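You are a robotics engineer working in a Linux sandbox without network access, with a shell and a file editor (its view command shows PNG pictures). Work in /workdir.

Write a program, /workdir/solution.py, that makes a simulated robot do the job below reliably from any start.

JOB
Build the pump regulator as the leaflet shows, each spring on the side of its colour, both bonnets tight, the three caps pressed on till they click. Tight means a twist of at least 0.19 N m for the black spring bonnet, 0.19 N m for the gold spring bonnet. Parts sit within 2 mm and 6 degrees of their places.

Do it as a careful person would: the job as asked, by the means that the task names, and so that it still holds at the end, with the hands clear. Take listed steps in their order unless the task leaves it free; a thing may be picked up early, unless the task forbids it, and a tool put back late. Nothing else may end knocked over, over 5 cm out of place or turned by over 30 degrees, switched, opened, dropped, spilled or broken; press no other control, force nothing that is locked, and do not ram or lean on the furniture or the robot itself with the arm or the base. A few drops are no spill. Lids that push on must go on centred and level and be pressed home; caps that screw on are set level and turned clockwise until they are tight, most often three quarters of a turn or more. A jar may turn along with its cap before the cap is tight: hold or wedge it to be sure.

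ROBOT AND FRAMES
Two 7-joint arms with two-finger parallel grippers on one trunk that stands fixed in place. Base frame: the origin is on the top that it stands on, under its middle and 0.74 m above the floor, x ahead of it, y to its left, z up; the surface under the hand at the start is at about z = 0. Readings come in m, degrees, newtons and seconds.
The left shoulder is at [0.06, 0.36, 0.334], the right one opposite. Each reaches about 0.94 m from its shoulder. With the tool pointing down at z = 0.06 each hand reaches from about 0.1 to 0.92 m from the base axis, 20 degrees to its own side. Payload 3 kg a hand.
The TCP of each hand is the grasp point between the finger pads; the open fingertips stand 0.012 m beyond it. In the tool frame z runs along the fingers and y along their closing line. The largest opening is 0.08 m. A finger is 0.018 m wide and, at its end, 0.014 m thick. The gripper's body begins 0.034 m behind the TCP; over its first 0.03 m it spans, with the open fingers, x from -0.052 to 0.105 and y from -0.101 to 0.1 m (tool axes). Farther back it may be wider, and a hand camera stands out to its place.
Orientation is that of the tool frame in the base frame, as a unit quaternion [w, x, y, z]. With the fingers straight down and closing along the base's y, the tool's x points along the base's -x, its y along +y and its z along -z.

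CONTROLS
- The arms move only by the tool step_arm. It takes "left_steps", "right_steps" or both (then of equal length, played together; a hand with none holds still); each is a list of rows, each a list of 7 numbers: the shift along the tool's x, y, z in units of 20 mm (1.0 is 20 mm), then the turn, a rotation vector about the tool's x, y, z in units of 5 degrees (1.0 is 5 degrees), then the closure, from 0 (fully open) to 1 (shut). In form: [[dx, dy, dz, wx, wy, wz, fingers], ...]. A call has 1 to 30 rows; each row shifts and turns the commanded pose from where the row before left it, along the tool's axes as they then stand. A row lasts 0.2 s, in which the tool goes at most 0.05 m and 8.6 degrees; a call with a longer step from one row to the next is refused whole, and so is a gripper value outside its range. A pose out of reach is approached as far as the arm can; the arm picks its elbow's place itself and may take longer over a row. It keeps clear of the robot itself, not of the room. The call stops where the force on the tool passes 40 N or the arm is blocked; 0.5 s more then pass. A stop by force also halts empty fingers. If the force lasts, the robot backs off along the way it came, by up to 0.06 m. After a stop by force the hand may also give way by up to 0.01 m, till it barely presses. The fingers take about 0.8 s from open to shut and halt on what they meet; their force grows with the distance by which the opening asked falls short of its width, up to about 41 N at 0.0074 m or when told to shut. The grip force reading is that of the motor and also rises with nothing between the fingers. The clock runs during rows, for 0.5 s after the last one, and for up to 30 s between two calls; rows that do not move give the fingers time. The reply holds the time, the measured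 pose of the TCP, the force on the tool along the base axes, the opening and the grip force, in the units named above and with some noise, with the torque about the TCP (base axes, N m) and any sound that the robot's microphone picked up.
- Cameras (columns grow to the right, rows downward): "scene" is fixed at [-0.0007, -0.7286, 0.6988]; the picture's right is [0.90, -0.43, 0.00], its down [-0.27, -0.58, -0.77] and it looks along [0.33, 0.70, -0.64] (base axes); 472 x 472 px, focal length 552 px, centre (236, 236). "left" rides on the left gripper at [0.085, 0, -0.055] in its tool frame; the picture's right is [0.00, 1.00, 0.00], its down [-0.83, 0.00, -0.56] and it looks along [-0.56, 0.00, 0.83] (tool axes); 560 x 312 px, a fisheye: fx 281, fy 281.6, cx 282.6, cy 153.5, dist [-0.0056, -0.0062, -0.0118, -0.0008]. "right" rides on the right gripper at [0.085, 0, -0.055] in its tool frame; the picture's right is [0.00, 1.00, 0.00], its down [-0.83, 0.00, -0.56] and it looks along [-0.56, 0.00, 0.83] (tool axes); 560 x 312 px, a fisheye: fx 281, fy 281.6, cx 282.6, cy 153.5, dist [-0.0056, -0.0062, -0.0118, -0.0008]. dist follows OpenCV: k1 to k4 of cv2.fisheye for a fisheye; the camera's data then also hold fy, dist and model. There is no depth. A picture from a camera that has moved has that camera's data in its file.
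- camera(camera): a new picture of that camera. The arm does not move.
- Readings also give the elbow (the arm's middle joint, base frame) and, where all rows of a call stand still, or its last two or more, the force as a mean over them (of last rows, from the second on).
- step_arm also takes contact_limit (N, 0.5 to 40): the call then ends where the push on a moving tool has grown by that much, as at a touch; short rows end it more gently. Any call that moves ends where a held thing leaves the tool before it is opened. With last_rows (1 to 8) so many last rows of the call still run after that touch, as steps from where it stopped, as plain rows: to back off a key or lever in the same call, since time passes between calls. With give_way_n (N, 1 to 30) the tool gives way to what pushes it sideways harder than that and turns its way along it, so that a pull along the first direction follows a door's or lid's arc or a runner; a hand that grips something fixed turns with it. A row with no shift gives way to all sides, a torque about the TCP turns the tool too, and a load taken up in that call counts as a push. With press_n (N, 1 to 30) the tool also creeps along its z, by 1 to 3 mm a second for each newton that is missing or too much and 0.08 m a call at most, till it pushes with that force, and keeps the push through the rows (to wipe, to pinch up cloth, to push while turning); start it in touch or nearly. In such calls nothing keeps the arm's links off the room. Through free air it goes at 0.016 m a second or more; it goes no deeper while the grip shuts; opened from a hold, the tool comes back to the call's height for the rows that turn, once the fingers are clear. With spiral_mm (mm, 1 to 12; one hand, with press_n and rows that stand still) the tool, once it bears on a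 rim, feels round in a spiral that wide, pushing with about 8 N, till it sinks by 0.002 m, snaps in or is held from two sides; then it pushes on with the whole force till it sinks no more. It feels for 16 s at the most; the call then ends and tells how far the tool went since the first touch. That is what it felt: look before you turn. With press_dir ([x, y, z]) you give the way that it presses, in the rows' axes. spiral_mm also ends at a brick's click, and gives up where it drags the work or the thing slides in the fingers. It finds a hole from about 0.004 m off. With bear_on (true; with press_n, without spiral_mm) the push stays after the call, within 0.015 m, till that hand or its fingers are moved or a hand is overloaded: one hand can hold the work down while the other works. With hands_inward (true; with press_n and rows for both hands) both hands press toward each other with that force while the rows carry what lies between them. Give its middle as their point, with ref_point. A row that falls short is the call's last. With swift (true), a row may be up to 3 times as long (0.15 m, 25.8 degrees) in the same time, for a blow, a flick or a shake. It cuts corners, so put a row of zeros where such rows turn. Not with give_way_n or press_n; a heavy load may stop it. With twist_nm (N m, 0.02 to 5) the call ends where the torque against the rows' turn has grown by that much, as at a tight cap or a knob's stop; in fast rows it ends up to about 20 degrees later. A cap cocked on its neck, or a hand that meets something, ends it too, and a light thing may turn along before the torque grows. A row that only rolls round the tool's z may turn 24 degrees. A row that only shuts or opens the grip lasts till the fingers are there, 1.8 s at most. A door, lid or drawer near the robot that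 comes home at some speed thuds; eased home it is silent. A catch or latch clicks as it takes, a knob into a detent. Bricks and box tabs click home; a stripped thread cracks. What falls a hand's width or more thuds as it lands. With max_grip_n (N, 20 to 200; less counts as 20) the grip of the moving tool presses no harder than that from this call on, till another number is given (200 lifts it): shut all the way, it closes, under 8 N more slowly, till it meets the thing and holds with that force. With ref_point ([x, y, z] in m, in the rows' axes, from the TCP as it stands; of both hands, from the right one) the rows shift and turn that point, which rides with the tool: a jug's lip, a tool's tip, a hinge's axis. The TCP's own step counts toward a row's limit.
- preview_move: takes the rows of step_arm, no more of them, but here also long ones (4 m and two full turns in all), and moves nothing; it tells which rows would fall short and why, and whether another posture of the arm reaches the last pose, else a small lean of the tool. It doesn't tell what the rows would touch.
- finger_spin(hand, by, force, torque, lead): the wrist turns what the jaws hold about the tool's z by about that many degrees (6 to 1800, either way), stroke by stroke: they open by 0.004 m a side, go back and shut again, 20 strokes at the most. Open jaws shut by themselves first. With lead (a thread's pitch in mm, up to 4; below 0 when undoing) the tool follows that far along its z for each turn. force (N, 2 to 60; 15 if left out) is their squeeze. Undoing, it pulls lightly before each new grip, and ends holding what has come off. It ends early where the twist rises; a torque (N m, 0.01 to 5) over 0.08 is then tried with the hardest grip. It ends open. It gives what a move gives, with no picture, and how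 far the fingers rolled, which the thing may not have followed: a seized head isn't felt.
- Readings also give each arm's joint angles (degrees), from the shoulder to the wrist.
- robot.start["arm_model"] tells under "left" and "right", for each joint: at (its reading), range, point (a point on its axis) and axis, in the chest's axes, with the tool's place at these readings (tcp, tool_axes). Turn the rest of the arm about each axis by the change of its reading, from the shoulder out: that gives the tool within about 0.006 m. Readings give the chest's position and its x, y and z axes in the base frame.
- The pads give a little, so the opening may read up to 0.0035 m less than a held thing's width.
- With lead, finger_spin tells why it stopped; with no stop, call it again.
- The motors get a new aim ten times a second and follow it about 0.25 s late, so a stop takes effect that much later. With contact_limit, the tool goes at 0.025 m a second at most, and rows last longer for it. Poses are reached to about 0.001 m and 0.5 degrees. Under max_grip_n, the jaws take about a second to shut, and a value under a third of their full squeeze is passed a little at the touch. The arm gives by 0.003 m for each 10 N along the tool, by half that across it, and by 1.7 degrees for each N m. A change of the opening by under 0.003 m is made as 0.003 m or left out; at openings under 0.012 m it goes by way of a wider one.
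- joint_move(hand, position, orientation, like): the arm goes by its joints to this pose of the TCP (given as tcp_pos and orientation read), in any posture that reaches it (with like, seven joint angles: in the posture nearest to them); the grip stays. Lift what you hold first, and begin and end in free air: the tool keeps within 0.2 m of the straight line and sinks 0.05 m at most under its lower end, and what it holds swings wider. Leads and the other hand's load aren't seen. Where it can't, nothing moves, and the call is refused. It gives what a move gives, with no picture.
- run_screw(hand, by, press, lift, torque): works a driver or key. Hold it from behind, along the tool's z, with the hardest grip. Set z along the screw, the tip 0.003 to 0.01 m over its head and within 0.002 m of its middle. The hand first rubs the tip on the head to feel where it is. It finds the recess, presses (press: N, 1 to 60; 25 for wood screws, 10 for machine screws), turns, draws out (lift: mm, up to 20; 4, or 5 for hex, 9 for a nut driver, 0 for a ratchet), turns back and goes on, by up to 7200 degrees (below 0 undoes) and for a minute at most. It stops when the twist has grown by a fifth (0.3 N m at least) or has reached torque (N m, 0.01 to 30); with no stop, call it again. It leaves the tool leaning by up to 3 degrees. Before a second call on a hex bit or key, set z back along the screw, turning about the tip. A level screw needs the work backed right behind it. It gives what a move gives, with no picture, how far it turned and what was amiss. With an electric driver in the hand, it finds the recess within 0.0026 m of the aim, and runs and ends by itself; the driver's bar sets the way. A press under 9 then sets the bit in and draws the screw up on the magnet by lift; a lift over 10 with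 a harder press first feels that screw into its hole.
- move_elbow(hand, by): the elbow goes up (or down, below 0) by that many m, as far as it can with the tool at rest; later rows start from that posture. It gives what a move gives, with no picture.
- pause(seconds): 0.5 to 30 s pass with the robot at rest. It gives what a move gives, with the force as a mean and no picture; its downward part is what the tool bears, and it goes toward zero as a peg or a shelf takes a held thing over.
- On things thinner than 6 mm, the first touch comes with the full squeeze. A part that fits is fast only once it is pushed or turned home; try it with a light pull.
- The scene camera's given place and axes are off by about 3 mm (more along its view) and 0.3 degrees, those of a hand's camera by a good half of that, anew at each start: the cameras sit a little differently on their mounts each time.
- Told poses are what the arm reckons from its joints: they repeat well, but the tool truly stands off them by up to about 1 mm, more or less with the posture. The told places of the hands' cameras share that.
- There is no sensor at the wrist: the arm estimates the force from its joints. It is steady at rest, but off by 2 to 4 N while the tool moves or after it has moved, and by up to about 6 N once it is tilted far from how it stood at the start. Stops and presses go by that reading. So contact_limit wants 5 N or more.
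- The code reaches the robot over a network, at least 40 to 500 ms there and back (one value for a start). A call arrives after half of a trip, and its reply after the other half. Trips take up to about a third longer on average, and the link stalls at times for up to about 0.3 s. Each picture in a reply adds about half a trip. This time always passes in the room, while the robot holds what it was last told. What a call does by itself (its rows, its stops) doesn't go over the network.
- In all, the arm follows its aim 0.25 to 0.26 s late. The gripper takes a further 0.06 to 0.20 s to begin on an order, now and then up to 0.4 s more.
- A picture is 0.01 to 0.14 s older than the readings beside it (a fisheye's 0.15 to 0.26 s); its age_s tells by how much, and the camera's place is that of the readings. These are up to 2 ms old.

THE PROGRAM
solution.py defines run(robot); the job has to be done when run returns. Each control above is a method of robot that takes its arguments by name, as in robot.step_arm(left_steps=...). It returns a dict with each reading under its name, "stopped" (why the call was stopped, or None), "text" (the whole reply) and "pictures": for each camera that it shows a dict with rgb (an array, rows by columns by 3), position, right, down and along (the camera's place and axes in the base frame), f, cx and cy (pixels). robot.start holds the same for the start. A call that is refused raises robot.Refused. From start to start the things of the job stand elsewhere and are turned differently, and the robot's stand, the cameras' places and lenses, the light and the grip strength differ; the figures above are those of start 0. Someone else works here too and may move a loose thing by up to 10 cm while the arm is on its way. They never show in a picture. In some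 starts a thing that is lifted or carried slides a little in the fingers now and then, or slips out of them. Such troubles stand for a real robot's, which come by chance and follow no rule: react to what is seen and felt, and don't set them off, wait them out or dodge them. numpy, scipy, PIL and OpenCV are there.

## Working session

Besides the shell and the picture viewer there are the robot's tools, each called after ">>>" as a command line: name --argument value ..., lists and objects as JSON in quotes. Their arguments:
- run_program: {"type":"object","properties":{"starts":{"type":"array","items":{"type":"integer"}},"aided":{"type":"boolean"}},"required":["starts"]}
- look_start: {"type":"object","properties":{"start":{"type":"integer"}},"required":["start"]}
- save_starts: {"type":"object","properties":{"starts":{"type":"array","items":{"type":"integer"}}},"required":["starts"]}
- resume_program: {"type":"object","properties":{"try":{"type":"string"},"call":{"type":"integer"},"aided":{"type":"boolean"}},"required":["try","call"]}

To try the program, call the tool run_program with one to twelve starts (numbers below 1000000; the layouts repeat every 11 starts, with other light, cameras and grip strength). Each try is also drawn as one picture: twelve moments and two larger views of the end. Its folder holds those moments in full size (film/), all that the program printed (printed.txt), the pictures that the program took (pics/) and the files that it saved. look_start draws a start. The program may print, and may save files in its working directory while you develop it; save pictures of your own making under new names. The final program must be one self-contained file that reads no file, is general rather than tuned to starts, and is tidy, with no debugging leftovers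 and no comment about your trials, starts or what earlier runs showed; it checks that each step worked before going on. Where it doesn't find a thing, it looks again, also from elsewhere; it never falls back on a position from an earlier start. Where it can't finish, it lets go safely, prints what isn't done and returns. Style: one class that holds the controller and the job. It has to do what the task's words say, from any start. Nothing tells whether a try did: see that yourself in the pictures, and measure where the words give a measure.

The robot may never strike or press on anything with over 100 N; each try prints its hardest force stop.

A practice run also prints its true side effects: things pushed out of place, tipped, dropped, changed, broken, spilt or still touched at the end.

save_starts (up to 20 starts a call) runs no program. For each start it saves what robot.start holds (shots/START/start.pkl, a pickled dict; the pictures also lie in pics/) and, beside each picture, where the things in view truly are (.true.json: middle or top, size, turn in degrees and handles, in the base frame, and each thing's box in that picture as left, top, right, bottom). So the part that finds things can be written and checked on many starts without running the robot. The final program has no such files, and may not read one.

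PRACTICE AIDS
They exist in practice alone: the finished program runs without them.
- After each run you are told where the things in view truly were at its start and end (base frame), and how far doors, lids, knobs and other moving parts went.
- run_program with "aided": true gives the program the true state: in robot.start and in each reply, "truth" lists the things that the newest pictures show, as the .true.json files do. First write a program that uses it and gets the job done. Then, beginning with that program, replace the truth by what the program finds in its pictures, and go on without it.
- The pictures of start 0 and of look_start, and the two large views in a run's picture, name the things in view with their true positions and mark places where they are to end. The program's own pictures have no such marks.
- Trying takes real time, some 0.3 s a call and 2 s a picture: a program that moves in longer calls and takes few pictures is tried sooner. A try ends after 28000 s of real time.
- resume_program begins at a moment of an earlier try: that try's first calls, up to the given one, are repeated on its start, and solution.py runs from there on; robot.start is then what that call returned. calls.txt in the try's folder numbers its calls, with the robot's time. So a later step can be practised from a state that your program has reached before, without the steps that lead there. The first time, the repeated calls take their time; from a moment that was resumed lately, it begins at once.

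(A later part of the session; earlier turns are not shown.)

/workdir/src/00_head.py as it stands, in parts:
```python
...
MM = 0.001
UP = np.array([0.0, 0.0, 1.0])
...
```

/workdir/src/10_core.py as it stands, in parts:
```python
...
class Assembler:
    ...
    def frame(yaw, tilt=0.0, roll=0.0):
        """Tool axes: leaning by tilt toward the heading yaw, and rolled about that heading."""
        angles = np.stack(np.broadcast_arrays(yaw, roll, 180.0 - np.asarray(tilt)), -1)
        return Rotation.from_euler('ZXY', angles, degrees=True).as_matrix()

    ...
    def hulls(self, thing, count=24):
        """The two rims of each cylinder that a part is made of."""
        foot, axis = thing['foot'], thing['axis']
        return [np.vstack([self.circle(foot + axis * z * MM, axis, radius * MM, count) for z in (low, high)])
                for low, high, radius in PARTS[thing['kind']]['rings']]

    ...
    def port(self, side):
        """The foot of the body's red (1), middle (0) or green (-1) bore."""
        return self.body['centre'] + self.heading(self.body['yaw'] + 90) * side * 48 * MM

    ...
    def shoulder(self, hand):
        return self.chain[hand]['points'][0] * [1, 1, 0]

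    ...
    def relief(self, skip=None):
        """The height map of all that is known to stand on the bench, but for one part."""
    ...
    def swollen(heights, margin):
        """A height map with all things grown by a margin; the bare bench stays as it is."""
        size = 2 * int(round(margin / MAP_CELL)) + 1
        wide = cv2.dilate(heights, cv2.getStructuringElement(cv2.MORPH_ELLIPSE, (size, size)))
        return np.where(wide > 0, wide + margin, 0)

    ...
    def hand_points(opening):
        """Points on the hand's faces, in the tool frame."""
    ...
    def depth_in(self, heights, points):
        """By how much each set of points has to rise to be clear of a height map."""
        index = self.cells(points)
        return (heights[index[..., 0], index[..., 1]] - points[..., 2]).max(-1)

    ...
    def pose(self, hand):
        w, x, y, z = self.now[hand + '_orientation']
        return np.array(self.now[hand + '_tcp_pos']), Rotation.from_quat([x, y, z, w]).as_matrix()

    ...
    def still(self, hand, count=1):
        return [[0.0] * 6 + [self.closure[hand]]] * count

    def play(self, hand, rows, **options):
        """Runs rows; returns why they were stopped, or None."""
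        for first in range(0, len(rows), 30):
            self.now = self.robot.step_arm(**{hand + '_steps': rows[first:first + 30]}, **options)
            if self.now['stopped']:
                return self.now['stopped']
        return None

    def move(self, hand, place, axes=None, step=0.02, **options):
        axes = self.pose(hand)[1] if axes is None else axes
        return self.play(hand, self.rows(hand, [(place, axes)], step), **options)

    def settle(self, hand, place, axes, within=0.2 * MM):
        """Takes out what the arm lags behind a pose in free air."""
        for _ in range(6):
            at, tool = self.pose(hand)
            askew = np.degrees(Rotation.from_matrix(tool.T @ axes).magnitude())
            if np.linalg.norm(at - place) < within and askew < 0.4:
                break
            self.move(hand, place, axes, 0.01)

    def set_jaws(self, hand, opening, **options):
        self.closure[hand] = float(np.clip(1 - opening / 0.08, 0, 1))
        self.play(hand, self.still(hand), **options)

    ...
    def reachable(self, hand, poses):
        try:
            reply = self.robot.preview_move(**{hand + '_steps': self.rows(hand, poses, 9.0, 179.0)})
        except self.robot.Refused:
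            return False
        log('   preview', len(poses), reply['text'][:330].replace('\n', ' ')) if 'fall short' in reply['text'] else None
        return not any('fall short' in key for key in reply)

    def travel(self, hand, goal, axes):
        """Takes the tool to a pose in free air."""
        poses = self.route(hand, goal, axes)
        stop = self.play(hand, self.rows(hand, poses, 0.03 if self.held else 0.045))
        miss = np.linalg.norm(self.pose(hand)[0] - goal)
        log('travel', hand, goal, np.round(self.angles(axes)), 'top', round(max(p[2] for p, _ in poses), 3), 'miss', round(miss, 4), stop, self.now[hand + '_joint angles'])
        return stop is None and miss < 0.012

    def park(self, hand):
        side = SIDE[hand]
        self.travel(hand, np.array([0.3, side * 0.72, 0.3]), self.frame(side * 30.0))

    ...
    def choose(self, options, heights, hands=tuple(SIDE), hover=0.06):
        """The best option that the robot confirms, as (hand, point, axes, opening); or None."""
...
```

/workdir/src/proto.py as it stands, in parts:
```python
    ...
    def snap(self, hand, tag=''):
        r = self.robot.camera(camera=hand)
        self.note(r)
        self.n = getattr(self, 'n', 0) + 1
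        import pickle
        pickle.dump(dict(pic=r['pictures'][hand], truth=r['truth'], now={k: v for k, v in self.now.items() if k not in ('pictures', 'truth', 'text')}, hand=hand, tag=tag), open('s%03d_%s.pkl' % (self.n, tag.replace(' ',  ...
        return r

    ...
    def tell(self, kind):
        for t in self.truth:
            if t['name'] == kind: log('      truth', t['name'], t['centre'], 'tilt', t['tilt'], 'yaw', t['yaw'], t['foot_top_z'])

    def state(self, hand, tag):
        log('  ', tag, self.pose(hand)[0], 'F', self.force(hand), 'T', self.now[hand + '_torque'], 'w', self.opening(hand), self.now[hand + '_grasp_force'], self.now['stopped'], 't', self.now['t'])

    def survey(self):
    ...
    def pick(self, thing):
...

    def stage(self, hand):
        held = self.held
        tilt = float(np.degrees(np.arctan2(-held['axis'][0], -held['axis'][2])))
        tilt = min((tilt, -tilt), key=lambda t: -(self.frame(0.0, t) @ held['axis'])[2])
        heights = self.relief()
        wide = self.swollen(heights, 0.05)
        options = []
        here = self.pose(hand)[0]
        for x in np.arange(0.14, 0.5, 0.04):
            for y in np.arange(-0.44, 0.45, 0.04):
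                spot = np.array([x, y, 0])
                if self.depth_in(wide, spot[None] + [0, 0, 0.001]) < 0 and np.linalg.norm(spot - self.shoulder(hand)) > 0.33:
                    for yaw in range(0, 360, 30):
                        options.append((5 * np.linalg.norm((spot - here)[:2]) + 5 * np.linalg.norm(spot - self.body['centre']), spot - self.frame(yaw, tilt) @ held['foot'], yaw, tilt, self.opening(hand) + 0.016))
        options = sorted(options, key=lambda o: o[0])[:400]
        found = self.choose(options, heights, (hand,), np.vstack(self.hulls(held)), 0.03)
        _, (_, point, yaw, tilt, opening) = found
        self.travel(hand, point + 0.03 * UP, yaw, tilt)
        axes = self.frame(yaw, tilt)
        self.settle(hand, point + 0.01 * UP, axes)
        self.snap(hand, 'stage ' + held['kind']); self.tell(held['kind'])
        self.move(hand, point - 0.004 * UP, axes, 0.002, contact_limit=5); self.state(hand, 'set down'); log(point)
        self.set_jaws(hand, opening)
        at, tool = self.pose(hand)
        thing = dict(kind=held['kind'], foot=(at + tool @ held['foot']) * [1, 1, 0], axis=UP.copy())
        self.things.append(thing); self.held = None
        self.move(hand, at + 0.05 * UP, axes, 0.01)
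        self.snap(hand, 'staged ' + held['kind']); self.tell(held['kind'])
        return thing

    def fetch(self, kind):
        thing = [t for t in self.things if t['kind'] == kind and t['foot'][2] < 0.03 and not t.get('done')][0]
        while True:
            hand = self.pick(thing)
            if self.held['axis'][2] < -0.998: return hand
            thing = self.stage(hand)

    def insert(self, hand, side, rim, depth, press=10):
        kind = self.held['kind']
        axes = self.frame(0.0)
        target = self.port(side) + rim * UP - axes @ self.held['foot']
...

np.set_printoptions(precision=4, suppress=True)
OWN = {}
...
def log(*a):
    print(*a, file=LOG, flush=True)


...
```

```bash
cd /workdir; for s in 0 1 2 5 7; do echo "#### $s"; sed -n '/=====/,$p' runs/012_start$s/log.txt | grep -v '^travel\|RESULT.*True\|^chosen' | sed 's/np.float64//g; s/would fall short//' | cut -c1-210 | head -32; done
```

```text
#### 0
===== damping jet [ 0.087 -0.01   0.009]
  try 14.5 left [ 0.087 -0.01   0.024] [  0 -33   0] 0.029 ((0.004), (0.0), 22)
===== flow spool [0.124  0.191  0.0265]
  try 3.9 right [0.124 0.191 0.046] [90  0  0] 0.031 ((0.016), (0.0), 48)
   preview 25 right hand : row 23, 24, 25 (row 23: the arm would meet the other arm; short by 0.017 m and 1.0 degrees; another posture of the arm reaches the last pose)
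  try 3.9 right [0.124 0.191 0.046] [100   0   0] 0.031 ((0.016), (0.0), 48)
   preview 25 right hand : row 23, 24, 25 (row 23: the arm would meet the other arm; short by 0.016 m and 1.0 degrees; another posture of the arm reaches the last pose)
  try 3.9 right [0.124 0.191 0.046] [110   0   0] 0.031 ((0.016), (0.0), 48)
   preview 25 right hand : row 23, 24, 25 (row 23: the arm would meet the other arm; short by 0.016 m and 2.0 degrees; another posture of the arm reaches the last pose)
  try 3.9 right [0.124 0.191 0.046] [120   0   0] 0.031 ((0.016), (0.0), 48)
   preview 25 right hand : row 23, 24, 25 (row 23: the arm would meet the other arm; short by 0.016 m and 2.0 degrees; another posture of the arm reaches the last pose)
  try 3.9 right [0.124 0.191 0.046] [130   0   0] 0.031 ((0.016), (0.0), 48)
   preview 25 right hand : row 23, 24, 25 (row 23: the arm would meet the other arm; short by 0.015 m and 2.0 degrees; another posture of the arm reaches the last pose)
  try 3.9 right [0.124 0.191 0.046] [140   0   0] 0.031 ((0.016), (0.0), 48)
   preview 25 right hand : row 23, 24, 25 (row 23: the arm would meet the other arm; short by 0.017 m and 2.0 degrees; another posture of the arm reaches the last pose)
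  try 3.9 right [0.124 0.191 0.046] [150   0   0] 0.031 ((0.016), (0.0), 48)
   preview 25 right hand : row 23, 24, 25 (row 23: the arm would meet the other arm; short by 0.015 m and 2.0 degrees; another posture of the arm reaches the last pose)
  try 4.3 right [0.124 0.191 0.046] [80  0  0] 0.031 ((0.011), (0.0), 48)
   preview 25 right hand : row 23, 24, 25 (row 23: the arm would meet the other arm; short by 0.016 m and 1.0 degrees; another posture of the arm reaches the last pose)
  try 5.2 right [0.124 0.191 0.046] [160   0   0] 0.031 ((0.007), (0.0), 48)
   preview 25 right hand : row 23, 24, 25 (row 23: the arm would meet the other arm; short by 0.017 m and 2.0 degrees; no clear posture reaches the last pose from here; it does with the tool turned by [14.0, -5
  try 5.5 right [0.124 0.191 0.046] [340   0   0] 0.031 ((0.007), (0.0), 16)
   preview 25 right hand : row 23, 24, 25 (row 23: the arm would meet the other arm; short by 0.017 m and 0.0 degrees; another posture of the arm reaches the last pose)
  try 6.4 right [0.1226 0.1872 0.046 ] [70  0  0] 0.031 ((0.007), (0.0), 47)
   preview 24 right hand : row 22, 23, 24 (row 22: the arm would meet the other arm; short by 0.013 m and 1.0 degrees; another posture of the arm reaches the last pose)
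  try 6.4 right [0.1226 0.1872 0.046 ] [250   0   0] 0.031 ((0.007), (0.0), 42)
   preview 24 right hand : row 22, 23, 24 (row 22: the arm would meet the other arm; short by 0.013 m and 3.0 degrees; another posture of the arm reaches the last pose)
  try 6.9 right [0.124 0.191 0.046] [260   0   0] 0.031 ((0.004), (0.0), 32)
   preview 25 right hand : row 23, 24, 25 (row 23: the arm would meet the other arm; short by 0.016 m and 3.0 degrees; no clear posture reaches the last pose from here; it does with the tool turned by [3.0, 15.
  try 8.7 right [0.124  0.191  0.0474] [80 10  0] 0.031 ((0.016), (0.0), 41)
===== spring seat [ 0.068  -0.114   0.0075]
  try 5.4 left [ 0.068 -0.114  0.014] [100   0   0] 0.037000000000000005 ((0.011), (0.036), 32)
#### 1
===== jet cap [0.165  0.067  0.0115]
  try 3.9 right [0.165  0.067  0.0245] [350   0   0] 0.04 ((0.016), (0.0), 25)
===== spring seat [0.089  0.244  0.0075]
  try 12.6 right [0.0916 0.2409 0.017 ] [130  33   0] 0.037000000000000005 ((0.007), (0.0), 30)
   preview 12 right hand : row 11, 12 (row 11: the arm would meet the robot's body; short by 0.084 m and 0.0 degrees; no clear posture reaches the last pose from here; it does with the tool turned by [8.0, -10.
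  try 13.3 right [0.089 0.244 0.017] [120  33   0] 0.037000000000000005 ((0.004), (0.0), 22)
   preview 13 right hand : row 12, 13 (row 12: the arm would meet the robot's body; short by 0.081 m and 0.0 degrees; no clear posture reaches the last pose from here; it does with the tool turned by [5.0, 13.0
  try 14.2 right [0.0921 0.2414 0.0167] [140  26   0] 0.037000000000000005 ((0.004), (0.0), 43)
   preview 12 right hand : row 11, 12 (row 11: the arm would meet the robot's body; short by 0.088 m and 1.0 degrees; no clear posture reaches the last pose from here; it does with the tool turned by [19.0, 23.
  try 14.4 right [0.089 0.244 0.017] [140  33   0] 0.037000000000000005 ((0.004), (0.0), 41)
   preview 13 right hand : row 12, 13 (row 12: the arm would meet the robot's body; short by 0.09 m and 0.0 degrees; no clear posture reaches the last pose from here; it does with the tool turned by [19.0, 23.0
  try 15.1 right [0.0904 0.2402 0.017 ] [110  33   0] 0.037000000000000005 ((0.004), (0.0), 15)
   preview 12 right hand : row 11, 12 (row 11: the arm would meet the robot's body; short by 0.007 m and 0.0 degrees; no clear posture reaches the last pose from here; it does with the tool turned by [4.0, -12.
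  try 16.3 right [0.0897 0.2401 0.017 ] [100  33   0] 0.037000000000000005 ((0.004), (0.003), 11)
===== red regulator spring [ 0.09  -0.102  0.018]
  try 5.2 left [ 0.09  -0.102  0.03 ] [150   0   0] 0.036000000000000004 ((0.011), (0.03), 30)
===== spring guide [ 0.137  -0.095   0.0105]
  try 3.6 left [ 0.137 -0.095  0.025] [160   0   0] 0.037000000000000005 ((0.016), (0.006), 29)
===== red tamper cap [0.093 0.165 0.009]
  try 3.9 right [0.093 0.165 0.017] [100   0   0] 0.037000000000000005 ((0.016), (0.0), 42)
===== green tamper cap [ 0.102 -0.209  0.009]
  try 5.2 left [ 0.102 -0.209  0.017] [220   0   0] 0.041 ((0.007), (0.0), 52)
   preview 25 left hand : row 23, 24, 25 (row 23: the arm would meet the other arm; short by 0.067 m and 8.0 degrees; no clear posture reaches the last pose from here; it does with the tool turned by [-11.0, -1
  try 5.2 left [ 0.102 -0.209  0.017] [230   0   0] 0.041 ((0.007), (0.0), 52)
   preview 25 left hand : row 23, 24, 25 (row 23: the arm would meet the other arm; short by 0.067 m and 8.0 degrees; no clear posture reaches the last pose from here; it does with the tool turned by [-10.0, -1
  try 5.2 left [ 0.102 -0.209  0.017] [240   0   0] 0.041 ((0.007), (0.0), 52)
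   preview 25 left hand : row 23, 24, 25 (row 23: the arm would meet the other arm; short by 0.067 m and 7.0 degrees; no clear posture reaches the last pose from here; it does with the tool turned by [-8.0, -13
  try 5.2 left [ 0.102 -0.209  0.017] [260   0   0] 0.041 ((0.007), (0.0), 51)
   preview 25 left hand : row 23, 24, 25 (row 23: the arm would meet the other arm; short by 0.067 m and 6.0 degrees; no clear posture reaches the last pose from here; it does with the tool turned by [3.0, 15.0
  try 5.2 left [ 0.102 -0.209  0.017] [270   0   0] 0.041 ((0.007), (0.0), 51)
   preview 25 left hand : row 23, 24, 25 (row 23: the arm would meet the other arm; short by 0.067 m and 6.0 degrees; no clear posture reaches the last pose from here; it does with the tool turned by [0.0, 15.0
  try 6.4 left [ 0.1034 -0.2052  0.017 ] [250   0   0] 0.041 ((0.007), (0.0), 51)
#### 2
===== jet cap [0.133  0.244  0.0115]
  try 10.2 right [0.133  0.244  0.0267] [160  18   0] 0.04 ((0.007), (0.0), 59)
   preview 20 right hand : row 18, 19, 20 (row 18: the arm would meet the other arm; short by 0.011 m and 0.0 degrees; no clear posture reaches the last pose from here; it does with the tool turned by [13.0, -5
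  try 10.5 right [0.133  0.244  0.0272] [150  26   0] 0.04 ((0.011), (0.0), 55)
===== flow spool [0.084  0.208  0.0265]
  try 6.4 right [0.084 0.208 0.046] [80  0  0] 0.031 ((0.004), (0.0), 51)
   preview 9 right hand : row 6, 7, 8, 9 (row 6: the arm would meet the other arm; short by 0.042 m and 13.0 degrees; no clear posture reaches the last pose from here; it does with the tool turned by [3.0, 15.0
  try 7.6 right [0.0847 0.2041 0.046 ] [100   0   0] 0.031 ((0.004), (0.0), 50)
   preview 9 right hand : row 6, 7, 8, 9 (row 6: the arm would meet the other arm; short by 0.04 m and 15.0 degrees; no clear posture reaches the last pose from here; it does with the tool turned by [3.0, -15.0
  try 7.6 right [0.0854 0.2042 0.046 ] [110   0   0] 0.031 ((0.004), (0.0), 50)
   preview 9 right hand : row 6, 7, 8, 9 (row 6: the arm would meet the other arm; short by 0.04 m and 16.0 degrees; no clear posture reaches the last pose from here; it does with the tool turned by [5.0, -14.0
  try 7.6 right [0.086  0.2045 0.046 ] [120   0   0] 0.031 ((0.004), (0.0), 50)
   preview 9 right hand : row 6, 7, 8, 9 (row 6: the arm would meet the other arm; short by 0.04 m and 18.0 degrees; no clear posture reaches the last pose from here; it does with the tool turned by [8.0, -13.0
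  try 7.6 right [0.0866 0.2049 0.046 ] [130   0   0] 0.031 ((0.004), (0.0), 50)
   preview 10 right hand : row 6, 7, 8, 9, 10 (row 6: the arm would meet the other arm; short by 0.008 m and 4.0 degrees; no clear posture reaches the last pose from here; it does with the tool turned by [10.0,
  try 9.6 right [0.084  0.208  0.0474] [80 10  0] 0.031 ((0.007), (0.003), 44)
===== spring seat [0.088  0.141  0.0075]
  try 3.8 right [0.088 0.141 0.014] [240   0   0] 0.037000000000000005 ((0.016), (0.015), 37)
===== spring seat [0.205  0.194  0.0075]
  try 3.4 right [0.205 0.194 0.014] [0 0 0] 0.037000000000000005 ((0.016), (0.0), 44)
===== green regulator spring [0.198 0.535 0.018]
  try 11.4 left [0.198 0.535 0.033] [ 50 -33   0] 0.036000000000000004 ((0.016), (0.0), 9)
===== red tamper cap [0.023 0.205 0.009]
  try 11.6 right [0.023  0.205  0.0197] [130  26   0] 0.037000000000000005 ((0.007), (0.009), 27)
   preview 26 right hand : row 25, 26 (row 25: the arm would meet the robot's body; short by 0.032 m and 0.0 degrees; no clear posture reaches the last pose from here; it does with the tool turned by [9.0, -10.
  try 11.6 right [0.023  0.205  0.0192] [120  18   0] 0.037000000000000005 ((0.007), (0.033), 32)
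#### 5
===== damping jet [0.068 0.116 0.009]
  try 5.5 right [0.068 0.116 0.021] [220   0   0] 0.029 ((0.011), (0.039), 32)
===== pressure spool [ 0.098  -0.094   0.0325]
  try 5.1 left [ 0.098 -0.094  0.052] [160   0   0] 0.028 ((0.011), (0.024), 28)
===== spring seat [ 0.02   -0.116   0.0075]
  try 8.2 left [ 0.0207 -0.1199  0.014 ] [100   0   0] 0.037000000000000005 ((0.007), (0.062), 34)
===== red regulator spring [0.208 0.094 0.018]
  try 3.9 right [0.208 0.094 0.03 ] [0 0 0] 0.036000000000000004 ((0.016), (0.0), 32)
===== green regulator spring [0.052 0.199 0.018]
  try 6.3 right [0.052 0.195 0.03 ] [90  0  0] 0.036000000000000004 ((0.007), (0.015), 48)
   preview 11 right hand : row 8, 9, 10, 11 (row 8: the arm would meet the other arm; short by 0.028 m and 7.0 degrees; another posture of the arm reaches the last pose)
  try 6.8 right [0.052 0.199 0.03 ] [80  0  0] 0.036000000000000004 ((0.004), (0.015), 49)
   preview 11 right hand : row 8, 9, 10, 11 (row 8: the arm would meet the other arm; short by 0.032 m and 7.0 degrees; no clear posture reaches the last pose from here; it does with the tool turned by [-3.0, -
  try 6.8 right [0.052 0.199 0.03 ] [100   0   0] 0.036000000000000004 ((0.004), (0.015), 49)
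   preview 11 right hand : row 8, 9, 10, 11 (row 8: the arm would meet the other arm; short by 0.032 m and 9.0 degrees; no clear posture reaches the last pose from here; it does with the tool turned by [3.0, -1
  try 6.8 right [0.052 0.199 0.03 ] [120   0   0] 0.036000000000000004 ((0.004), (0.015), 49)
   preview 11 right hand : row 8, 9, 10, 11 (row 8: the arm would meet the other arm; short by 0.032 m and 11.0 degrees; no clear posture reaches the last pose from here; it does with the tool turned by [8.0, -
  try 6.8 right [0.052 0.199 0.03 ] [130   0   0] 0.036000000000000004 ((0.004), (0.015), 49)
   preview 11 right hand : row 8, 9, 10, 11 (row 8: the arm would meet the other arm; short by 0.03 m and 11.0 degrees; no clear posture reaches the last pose from here; it does with the tool turned by [1.0, 15
  try 8.0 right [0.0534 0.1952 0.03  ] [110   0   0] 0.036000000000000004 ((0.004), (0.015), 48)
   preview 11 right hand : row 8, 9, 10, 11 (row 8: the arm would meet the other arm; short by 0.026 m and 8.0 degrees; another posture of the arm reaches the last pose)
  try 9.5 right [0.052  0.199  0.0322] [130  18   0] 0.036000000000000004 ((0.011), (0.006), 38)
===== spring guide [0.129  0.032  0.0105]
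  try 6.2 right [0.1325 0.034  0.025 ] [210   0   0] 0.037000000000000005 ((0.007), (0.003), 18)
#### 7
===== jet cap [0.146  0.433  0.0115]
  try 17.6 left [0.1491 0.4356 0.0271] [ 40 -50   0] 0.04 ((0.007), (0.0), 2)
   preview 12 left hand : row 12 (row 12: the arm would meet the robot's body; short by 0.021 m and 0.0 degrees; no clear posture reaches the last pose from here; it does with the tool turned by [-12.0, 4.0, 8.
  try 17.8 left [0.1486 0.4361 0.0271] [ 50 -50   0] 0.04 ((0.007), (0.0), 2)
   preview 12 left hand : row 12 (row 12: the arm would meet the robot's body; short by 0.021 m and 0.0 degrees; no clear posture reaches the last pose from here; it does with the tool turned by [-13.0, 2.0, 8.
  try 19.9 left [0.148  0.4365 0.0271] [ 60 -50   0] 0.04 ((0.004), (0.0), 1)
   preview 12 left hand : row 12 (row 12: the arm would meet the robot's body; short by 0.021 m and 0.0 degrees; no clear posture reaches the last pose from here; it does with the tool turned by [-13.0, -1.0, 8
  try 24.3 left [0.1495 0.435  0.0271] [ 30 -50   0] 0.04 ((0.007), (0.0), 2)
   preview 12 left hand : row 12 (row 12: the arm would meet the robot's body; short by 0.021 m and 0.0 degrees; no clear posture reaches the last pose from here; it does with the tool turned by [-11.0, 6.0, 8.
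RESULT jet cap [0.146  0.433  0.0115] False
===== pressure spool [ 0.209  -0.016   0.0325]
  try 3.6 left [ 0.209 -0.016  0.052] [330   0   0] 0.028 ((0.016), (0.0), 19)
===== spring guide [0.183  0.05   0.0105]
  try 4.0 right [0.183 0.05  0.025] [150   0   0] 0.037000000000000005 ((0.016), (0.0), 23)
===== black spring bonnet [ 0.133 -0.067  0.017]
  try 17.8 left [ 0.1306 -0.0725  0.0385] [156.   0.   0.] 0.08 ((0.011), (0.012), 25)
===== gold spring bonnet [0.087 0.155 0.019]
  try 14.6 right [0.073  0.1607 0.019 ] [158.   0.   0.] 0.063 ((0.007), (0.015), 41)
```

```bash
cd /workdir; python3 - <<'E'
p='src/10_core.py'; s=open(p).read()
s=s.replace("self.travel(hand, np.array([0.3, side * 0.72, 0.3]), self.frame(side * 30.0))","self.travel(hand, np.array([0.15, side * 0.83, 0.38]), self.frame(side * 45.0))")
s=s.replace("reply['text'][:330]","reply['text'][:130]")
s+='''
    def holding_tilt(self, rise):
        """The tool's tilts, from -80 to 80 degrees, and by how much each leaves the held axis off a rise."""
        tilts = np.arange(-80, 80.1, 0.25)
        up = self.frame(0.0, tilts)[:, 2] @ self.held['axis']
        return tilts, np.abs(np.degrees(np.arcsin(np.clip(up, -1, 1))) - rise)

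    def resting_options(self, hand):
        """Ways to set the held part down on a free spot: upright if the hand allows it, else lying."""
        hull, points = np.vstack(self.hulls(self.held)), self.hand_points(self.opening(hand))
        tilts, askew = self.holding_tilt(90)
        ups = self.frame(0.0, tilts)[:, 2]
        heights = -(hull @ ups.T).min(0)
        possible = heights + (points @ ups.T).min(0) > 0.0012
        if askew[possible].min(initial=180) > 9:
            askew = self.holding_tilt(0)[1]
        best = np.argmin(np.where(possible, askew + 0.01 * np.abs(tilts), 999))
        here, middle = self.pose(hand)[0], self.middle(self.held)
        standing = ups[best] @ self.held['axis'] > 0.9
        free = self.swollen(np.maximum(self.relief(), self.own), 0.045 if standing else 0.075)
        spots = []
        for x in np.arange(0.14, 0.55, 0.025):
            for y in np.arange(-0.5, 0.51, 0.025):
                spot = np.array([x, y, 0.0])
                apart = min(np.linalg.norm(spot - self.port(side)) for side in (1, 0, -1))
                if (self.depth_in(free, spot[None] + MM * UP) < 0 and apart > 0.125
                        and np.linalg.norm(spot - self.shoulder(hand)) > 0.33):
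                    spots.append((8 * np.linalg.norm((spot - here)[:2]) + 5 * apart, spot))
        options = []
        for cost, spot in sorted(spots, key=lambda entry: entry[0])[:60]:
            for yaw in range(0, 360, 30):
                point = spot - self.frame(yaw, tilts[best]) @ middle * [1, 1, 0] + heights[best] * UP
                options.append((cost, point, (yaw, tilts[best], 0), min(0.08, self.opening(hand) + 0.016)))
        return options
'''
open(p,'w').write(s)
p='src/proto.py'; s=open(p).read()
old=s[s.index('    def stage('):s.index('np.set_printoptions')]
s=s.replace(old,'''    def stage(self, hand):
        held = self.held
        _, point, axes, opening = self.choose(self.resting_options(hand), self.relief(), (hand,), 0.03)
        self.travel(hand, point + 0.03 * UP, axes)
        self.settle(hand, point + 0.01 * UP, axes)
        self.snap(hand, 'stage ' + held['kind']); self.tell(held['kind'])
        self.move(hand, point - 0.004 * UP, axes, 0.002, contact_limit=5); self.state(hand, 'set down'); log(point)
        self.set_jaws(hand, opening)
        at, tool = self.pose(hand)
        thing = dict(kind=held['kind'], foot=(at + tool @ held['foot']), axis=tool @ held['axis'])
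        self.things.append(thing); self.held = None
        self.move(hand, at + 0.05 * UP, axes, 0.01)
        self.snap(hand, 'staged ' + held['kind']); self.tell(held['kind'])
        return thing

    def fetch(self, kind):
        thing = [t for t in self.things if t['kind'] == kind and t['foot'][2] < 0.03 and not t.get('done')][0]
        while True:
            hand = self.pick(thing)
            if self.held['axis'][2] < (-0.998 if 'bonnet' in kind else -0.5): return hand
            thing = self.stage(hand)

    def insert(self, hand, side, rim, depth, press=10, off=(0, 0, 0)):
        kind = self.held['kind']
        tilts, askew = self.holding_tilt(90)
        axes = self.frame(0.0, tilts[np.argmin(askew)])
        target = self.port(side) + rim * UP - axes @ self.held['foot'] + off
        self.travel(hand, target + 0.025 * UP, axes)
        self.settle(hand, target + 0.025 * UP, axes)
        self.snap(hand, 'over ' + kind); self.tell(kind)
        self.move(hand, target + 0.005 * UP, axes, 0.005); self.settle(hand, target + 0.005 * UP, axes)
        self.snap(hand, 'close ' + kind)
        log('  target', target)
        self.move(hand, target - depth * UP, axes, 0.002, contact_limit=5); self.state(hand, 'descend')
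        sunk = target[2] - self.pose(hand)[0][2]
        log('  sunk', round(sunk * 1000, 1))
        if self.now['stopped'] and sunk < 0.003:
            self.play(hand, self.still(hand, 2), press_n=press, spiral_mm=3, press_dir=(axes.T @ -UP).tolist()); self.state(hand, 'spiral'); self.say()
            log('  sunk', round((target[2] - self.pose(hand)[0][2]) * 1000, 1))
        self.snap(hand, 'in ' + kind); self.tell(kind)

    def say(self):
        log('   SAY', [l for l in self.now['text'].split('\\n') if not l.startswith(('left_', 'right_', 'chest', 't:', 'truth'))][:4], [k for k in self.now if not k.startswith(('left_', 'right_', 'chest'))])

    def release(self, hand):
        kind = self.held['kind']
        at, tool = self.pose(hand)
        self.things.append(dict(kind=kind, foot=at + tool @ self.held['foot'], axis=UP.copy(), done=True)); self.held = None
        self.set_jaws(hand, self.opening(hand) + 0.012); self.state(hand, 'open')
        self.move(hand, at + 0.04 * UP, tool, 0.01)
        self.snap(hand, 'after ' + kind); self.tell(kind)

    def run(self):
        self.survey()
        for kind, side, rim, depth in (('damping jet', 0, 0.068, 0.008), ('jet cap', 0, 0.068, 0.010), ('pressure spool', 1, 0.078, 0.032), ('flow spool', -1, 0.078, 0.032)):
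            log('=====', kind)
            hand = self.fetch(kind)
            self.insert(hand, side, rim, depth)
            if kind == 'jet cap':
                for f in (15, 30):
                    self.play(hand, self.still(hand, 8), press_n=f); self.state(hand, 'press'); self.say()
            self.release(hand)


''')
open(p,'w').write(s)
E
cat src/00_head.py src/10_core.py src/proto.py > solution.py
```

```text
(no output)
```

>>> run_program --starts '[10]' --aided true

```text
start 10: the program ran to its end; ended at 251 s after 204 calls; force stops 0; side effects: none; picture: runs/013_start10/film.png
truly, at the start (base frame, m): pressure spool middle [0.249, 0.015, 0.033], turned -104.0 degrees; spring seat middle [0.121, 0.085, 0.008], turned -143.0 degrees; red regulator spring middle [0.335, -0.071, 0.018], turned -73.0 degrees; spring guide middle [0.192, 0.12, 0.011], turned -51.0 degrees; flow spool middle [0.296, 0.329, 0.027], turned 151.0 degrees; spring seat middle [0.344, -0.357, 0.008], turned 9.0 degrees; green regulator spring middle [0.279, 0.476, 0.018], turned -141.0 degrees; spring guide middle [0.38, 0.091, 0.011], turned 5.0 degrees; damping jet middle [0.15, 0.236, 0.009], turned -158.0 degrees; black spring bonnet middle [0.39, -0.034, 0.017], turned -83.0 degrees; red tamper cap middle [0.11, 0.207, 0.009], turned -79.0 degrees; gold spring bonnet middle [0.358, 0.425, 0.019], turned 152.0 degrees; green tamper cap middle [0.375, -0.163, 0.009], turned 2.0 degrees; jet cap middle [0.394, 0.222, 0.012], turned -16.0 degrees; regulator leaflet middle [0.577, 0.132, 0.133], turned -91.0 degrees; right spool carrier middle [0.23, 0.32, 0.009], turned -90.0 degrees
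truly, at the end (base frame, m): pressure spool middle [0.32, 0.128, 0.062], turned -100.0 degrees; spring seat middle [0.121, 0.085, 0.008], turned -143.0 degrees; red regulator spring middle [0.335, -0.071, 0.018], turned -73.0 degrees; spring guide middle [0.192, 0.12, 0.011], turned -51.0 degrees; flow spool middle [0.32, 0.032, 0.062], turned 150.0 degrees; spring seat middle [0.344, -0.357, 0.008], turned 9.0 degrees; green regulator spring middle [0.279, 0.476, 0.018], turned -141.0 degrees; spring guide middle [0.38, 0.091, 0.011], turned 5.0 degrees; damping jet middle [0.32, 0.08, 0.048], turned 74.0 degrees; black spring bonnet middle [0.39, -0.034, 0.017], turned -83.0 degrees; red tamper cap middle [0.11, 0.207, 0.009], turned -79.0 degrees; gold spring bonnet middle [0.358, 0.425, 0.019], turned 152.0 degrees; green tamper cap middle [0.375, -0.163, 0.009], turned 2.0 degrees; jet cap middle [0.32, 0.08, 0.071], turned -15.0 degrees; left spool carrier middle [0.236, -0.033, 0.009], turned -104.0 degrees; regulator leaflet middle [0.577, 0.132, 0.133], turned -91.0 degrees
```

```bash
cd /workdir; sed -n '/=====/,$p' $(ls -d runs/*/ | tail -1)log.txt | sed 's/np.float64//g; s/would fall short//' | cut -c1-330
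```

```text
===== damping jet
  try 5.0 right [0.15  0.236 0.021] [120   0   0] 0.021 ((0.011), (0.0), 59)
   preview 20 right hand : row 18, 19, 20 (row 18: the arm would meet the other arm; short by 0.047 m and 3.0 degrees; no clear 
  try 5.0 right [0.15  0.236 0.021] [130   0   0] 0.021 ((0.011), (0.0), 59)
   preview 20 right hand : row 18, 19, 20 (row 18: the arm would meet the other arm; short by 0.047 m and 2.0 degrees; no clear 
  try 5.5 right [0.1535 0.234  0.021 ] [150   0   0] 0.029 ((0.011), (0.0), 58)
   preview 20 right hand : row 18, 19, 20 (row 18: the arm would meet the other arm; short by 0.043 m and 1.0 degrees; no clear 
  try 5.8 right [0.15  0.236 0.021] [110   0   0] 0.021 ((0.007), (0.0), 59)
   preview 20 right hand : row 18, 19, 20 (row 18: the arm would meet the other arm; short by 0.047 m and 3.0 degrees; no clear 
  try 5.8 right [0.15  0.236 0.021] [140   0   0] 0.021 ((0.007), (0.0), 59)
   preview 20 right hand : row 18, 19, 20 (row 18: the arm would meet the other arm; short by 0.047 m and 2.0 degrees; no clear 
  try 6.3 right [0.1538 0.2346 0.021 ] [160   0   0] 0.029 ((0.007), (0.0), 58)
   preview 20 right hand : row 18, 19, 20 (row 18: the arm would meet the other arm; short by 0.043 m and 0.0 degrees; no clear 
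  try 7.5 right [0.15  0.236 0.021] [100   0   0] 0.021 ((0.004), (0.0), 59)
   preview 20 right hand : row 18, 19, 20 (row 18: the arm would meet the other arm; short by 0.047 m and 3.0 degrees; no clear 
  try 9.8 right [0.15   0.236  0.0224] [100  10   0] 0.021 ((0.011), (0.0), 46)
   preview 20 right hand : row 18 (row 18: the arm would meet the other arm; short by 0.006 m and 0.0 degrees; another posture o
  try 9.8 right [0.15   0.236  0.0224] [120  10   0] 0.021 ((0.011), (0.0), 49)
   preview 20 right hand : row 18 (row 18: the arm would meet the other arm; short by 0.004 m and 0.0 degrees; another posture o
  try 9.8 right [0.15   0.236  0.0224] [130  10   0] 0.021 ((0.011), (0.0), 52)
chosen after 9
travel right [0.15   0.236  0.0824] [130.  10.   0.] top 0.271 miss 0.0022 None [93.5, 30.1, -12.0, 119.2, 30.4, 27.6, -73.5]
   down [0.1497 0.2364 0.0228] F [ 0.2 -0.6  0.4] T [0.04, 0.1, -0.06] w 0.0204 0.0 None t 77.9
   shut [0.15   0.2359 0.0231] F [0.6 1.5 0.4] T [-0.25, 0.1, -0.05] w 0.012 24.6 None t 84.8
   lifted [0.1502 0.2356 0.0622] F [0.9 0.1 1. ] T [-0.19, 0.1, -0.08] w 0.012 23.9 None t 86.3
      truth damping jet [0.15, 0.236, 0.048] tilt 0 yaw -158.0 [0.039, 0.057]
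travel right [0.3199 0.08   0.1161] [-0. 10.  0.] top 0.125 miss 0.002 None [125.1, 31.7, -59.2, 136.0, 39.9, 28.7, 34.9]
      truth damping jet [0.32, 0.081, 0.103] tilt 1 yaw 72.0 [0.094, 0.112]
  target [0.3199 0.08   0.0911]
   descend [0.3197 0.0798 0.0825] F [0.6 1.6 0.1] T [-0.03, 0.0, 0.0] w 0.012 23.9 None t 107.5
  sunk 8.6
      truth damping jet [0.32, 0.08, 0.068] tilt 0 yaw 73.0 [0.059, 0.077]
   open [0.3198 0.0798 0.0825] F [0.7 1.3 0.9] T [-0.08, 0.05, -0.04] w 0.024 0.0 None t 108.9
      truth damping jet [0.32, 0.08, 0.048] tilt 0 yaw 74.0 [0.039, 0.057]
===== jet cap
  try 3.4 right [0.394  0.222  0.0245] [0 0 0] 0.04 ((0.016), (0.0), 52)
chosen after 0
travel right [0.394  0.222  0.0845] [-0.  0.  0.] top 0.122 miss 0.0021 None [97.7, 51.8, -44.4, 95.8, 44.3, 51.3, 35.7]
   down [0.394  0.2224 0.0245] F [0.9 0.7 0.1] T [-0.11, 0.08, 0.03] w 0.04 0.1 None t 124.2
   shut [0.3937 0.2216 0.0241] F [0.6 0.1 0.8] T [0.0, 0.1, -0.11] w 0.0168 24.0 None t 131.2
   lifted [0.3943 0.2219 0.0646] F [ 0.8 -0.9  1.7] T [0.01, 0.12, -0.12] w 0.0168 24.0 None t 132.9
      truth jet cap [0.394, 0.222, 0.052] tilt 0 yaw -16.0 [0.04, 0.064]
travel right [0.3197 0.08   0.1171] [-0.  0.  0.] top 0.126 miss 0.0009 None [118.6, 28.8, -56.6, 133.0, 40.8, 37.5, 31.2]
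      truth jet cap [0.32, 0.08, 0.104] tilt 0 yaw -16.0 [0.093, 0.116]
  target [0.3197 0.08   0.0921]
   descend [0.3198 0.0802 0.0891] F [0.8 0.5 0. ] T [-0.14, -0.06, -0.09] w 0.0168 24.2 stopped in row 7 (right hand): the force on the tool changed by as much as was asked; the commanded pose now lies on the row's line, as far along as the tool got t 150.1
  sunk 3.0
      truth jet cap [0.32, 0.08, 0.076] tilt 0 yaw -16.0 [0.065, 0.088]
   press [0.3202 0.08   0.0834] F [-1.5 -6.  14.9] T [0.0, 0.02, -0.05] w 0.0168 23.8 None t 152.7
   SAY ["right joints allow a turn about the tool's z of: [100.0, -310.0]", 'heard: snap'] ['stopped', 'text', 't', "right joints allow a turn about the tool's z of", 'heard', 'truth', 'pictures']
   press [0.3207 0.0799 0.0821] F [-2.3 -9.2 30.9] T [-0.01, 0.05, 0.07] w 0.017 23.7 None t 155.0
   SAY ["right joints allow a turn about the tool's z of: [100.0, -310.0]"] ['stopped', 'text', 't', "right joints allow a turn about the tool's z of", 'truth', 'pictures']
   open [0.3207 0.0798 0.082 ] F [ 1.5 -0.4 -1. ] T [0.11, 0.09, 0.01] w 0.0288 0.1 None t 156.5
      truth jet cap [0.32, 0.08, 0.071] tilt 0 yaw -15.0 [0.059, 0.082]
===== pressure spool
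  try 3.5 right [0.249 0.015 0.052] [0 0 0] 0.028 ((0.016), (0.0), 21)
chosen after 0
travel right [0.249 0.015 0.112] [-0.  0.  0.] top 0.118 miss 0.0013 None [136.3, 15.6, -67.5, 150.8, 33.0, 27.2, 39.3]
   down [0.2486 0.0146 0.0522] F [0.6 0.1 0.6] T [-0.07, 0.02, 0.06] w 0.0288 0.1 None t 169.8
   shut [0.2493 0.015  0.0514] F [0.3 0.3 1.6] T [0.02, 0.16, -0.07] w 0.011 23.8 None t 176.9
   lifted [0.2488 0.0153 0.0919] F [ 1.2  1.1 -0.6] T [-0.03, 0.2, -0.02] w 0.011 23.9 None t 178.6
      truth pressure spool [0.248, 0.015, 0.073] tilt 1 yaw -104.0 [0.047, 0.1]
travel right [0.3204 0.128  0.1484] [-0.  0.  0.] top 0.151 miss 0.0012 None [117.3, 28.9, -55.9, 125.1, 36.1, 43.2, 37.3]
      truth pressure spool [0.32, 0.128, 0.13] tilt 1 yaw -104.0 [0.103, 0.156]
  target [0.3204 0.128  0.1234]
   descend [0.3206 0.1282 0.0919] F [1.5 1.  0.8] T [-0.13, 0.1, 0.04] w 0.011 24.1 None t 198.9
  sunk 31.5
      truth pressure spool [0.32, 0.128, 0.074] tilt 0 yaw -104.0 [0.047, 0.1]
   open [0.3204 0.1283 0.092 ] F [1.5 1.  1.2] T [-0.14, 0.09, 0.03] w 0.023 0.0 None t 200.3
      truth pressure spool [0.32, 0.128, 0.062] tilt 0 yaw -100.0 [0.035, 0.088]
===== flow spool
  try 3.4 right [0.296 0.329 0.046] [0 0 0] 0.031 ((0.016), (0.0), 45)
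chosen after 0
travel right [0.296 0.329 0.106] [-0.  0.  0.] top 0.132 miss 0.0009 None [41.4, 57.1, 41.7, 78.8, -40.4, 59.5, 90.7]
   down [0.2962 0.329  0.0453] F [0.8 0.3 1.1] T [0.0, 0.08, 0.05] w 0.031 0.1 None t 216.4
   shut [0.296  0.3292 0.0458] F [0.2 0.7 0.1] T [-0.11, 0.17, 0.0] w 0.014 23.9 None t 223.7
   lifted [0.2962 0.3289 0.0859] F [ 0.3 -0.1  1.4] T [0.02, 0.1, -0.11] w 0.014 24.5 None t 225.4
      truth flow spool [0.296, 0.329, 0.067] tilt 0 yaw 151.0 [0.04, 0.093]
travel right [0.32   0.032  0.1488] [-0. -0.  0.] top 0.158 miss 0.0007 None [-12.3, 14.9, 66.2, 142.2, -24.3, 34.1, 73.8]
      truth flow spool [0.319, 0.032, 0.13] tilt 0 yaw 151.0 [0.103, 0.156]
  target [0.32   0.032  0.1238]
   descend [0.3209 0.032  0.0928] F [ 0.5 -1.5 -0.9] T [0.16, 0.04, 0.07] w 0.014 24.3 None t 247.5
  sunk 31.0
      truth flow spool [0.32, 0.032, 0.073] tilt 0 yaw 151.0 [0.047, 0.1]
   open [0.3209 0.032  0.0928] F [ 0.5 -1.5 -0.4] T [0.15, 0.04, 0.07] w 0.026 0.1 None t 248.9
      truth flow spool [0.32, 0.032, 0.062] tilt 0 yaw 150.0 [0.035, 0.088]
```

```bash
cd /workdir; python3 - <<'E'
p='src/proto.py'; s=open(p).read()
old=s[s.index('    def run(self):'):s.index('np.set_printoptions')]
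s=s.replace(old,'''    def run(self):
        self.survey()
        for kind, side, rim, depth in (('damping jet', 0, 0.068, 0.008), ('jet cap', 0, 0.068, 0.010), ('pressure spool', 1, 0.078, 0.032), ('flow spool', -1, 0.078, 0.032),
                ('spring seat', 1, 0.088, 0.011), ('spring seat', -1, 0.088, 0.011), ('red regulator spring', 1, 0.093, 0.008), ('green regulator spring', -1, 0.093, 0.008),
                ('spring guide', 1, 0.123, 0.014), ('spring guide', -1, 0.123, 0.014), ('black spring bonnet', 1, 0.132, 0.066), ('gold spring bonnet', -1, 0.132, 0.066),
                ('red tamper cap', 1, 0.152, 0.014), ('green tamper cap', -1, 0.152, 0.014)):
            log('=====', kind)
            hand = self.fetch(kind)
            self.insert(hand, side, rim, depth)
            if 'cap' in kind:
                for f in (15, 30):
                    self.play(hand, self.still(hand, 8), press_n=f); self.state(hand, 'press'); self.say()
            if 'bonnet' in kind:
                for k in range(4):
                    self.now = self.robot.finger_spin(hand=hand, by=360, force=30, torque=0.3, lead=1.5)
                    self.state(hand, 'spin'); self.say()
                    self.snap(hand, 'spun ' + kind); self.tell(kind)
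            self.release(hand)
        self.park(hand)
        self.snap('scene')


''')
s=s.replace("[:4], [k for k in self.now if not k.startswith(('left_', 'right_', 'chest'))])","[:4])")
s=s.replace("'chest', 't:', 'truth'))]","'chest', 't:', 'truth', 'left j', 'right j'))]")
open(p,'w').write(s)
p='src/10_core.py'; s=open(p).read()
s=s.replace('''        for _ in range(6):
            at, tool = self.pose(hand)
            askew = np.degrees(Rotation.from_matrix(tool.T @ axes).magnitude())
''','''        for _ in range(6):
            at, tool = self.pose(hand)
            askew = np.degrees(Rotation.from_matrix(tool.T @ axes).magnitude())
            log('      settle', _, np.round((at - place) * 1000, 1), round(askew, 2))
''')
open(p,'w').write(s)
E
cat src/00_head.py src/10_core.py src/proto.py > solution.py
```

```text
(no output)
```

>>> run_program --starts '[10]' --aided true

```text
start 10: the program ran to its end; ended at 1627 s after 1420 calls; force stops 25, the hardest at 68 N; side effects: none; picture: runs/014_start10/film.png
truly, at the start (base frame, m): pressure spool middle [0.249, 0.015, 0.033], turned -104.0 degrees; spring seat middle [0.121, 0.085, 0.008], turned -143.0 degrees; red regulator spring middle [0.335, -0.071, 0.018], turned -73.0 degrees; spring guide middle [0.192, 0.12, 0.011], turned -51.0 degrees; flow spool middle [0.296, 0.329, 0.027], turned 151.0 degrees; spring seat middle [0.344, -0.357, 0.008], turned 9.0 degrees; green regulator spring middle [0.279, 0.476, 0.018], turned -141.0 degrees; spring guide middle [0.38, 0.091, 0.011], turned 5.0 degrees; damping jet middle [0.15, 0.236, 0.009], turned -158.0 degrees; black spring bonnet middle [0.39, -0.034, 0.017], turned -83.0 degrees; red tamper cap middle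 [0.11, 0.207, 0.009], turned -79.0 degrees; gold spring bonnet middle [0.358, 0.425, 0.019], turned 152.0 degrees; green tamper cap middle [0.375, -0.163, 0.009], turned 2.0 degrees; jet cap middle [0.394, 0.222, 0.012], turned -16.0 degrees; regulator leaflet middle [0.577, 0.132, 0.133], turned -91.0 degrees; right spool carrier middle [0.23, 0.32, 0.009], turned -90.0 degrees
truly, at the end (base frame, m): spring seat middle [0.32, 0.128, 0.086], turned -34.0 degrees; red regulator spring middle [0.319, 0.128, 0.105], turned 48.0 degrees; spring guide middle [0.32, 0.128, 0.122], turned -51.0 degrees; spring seat middle [0.32, 0.032, 0.086], turned 11.0 degrees; green regulator spring middle [0.32, 0.032, 0.105], turned -21.0 degrees; spring guide middle [0.32, 0.032, 0.122], turned 5.0 degrees; red tamper cap middle [0.323, 0.128, 0.141], turned -160.0 degrees; gold spring bonnet middle [0.295, 0.455, 0.02], turned -149.0 degrees; green tamper cap middle [0.445, 0.052, 0.012], turned 171.0 degrees; jet cap middle [0.32, 0.08, 0.071], turned -15.0 degrees; valve coil middle [0.363, -0.81, 0.022], turned -90.0 degrees; valve coil middle [0.363, -0.885, 0.022], turned -90.0 degrees; valve coil middle [0.363, -0.96, 0.022], turned -90.0 degrees
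```

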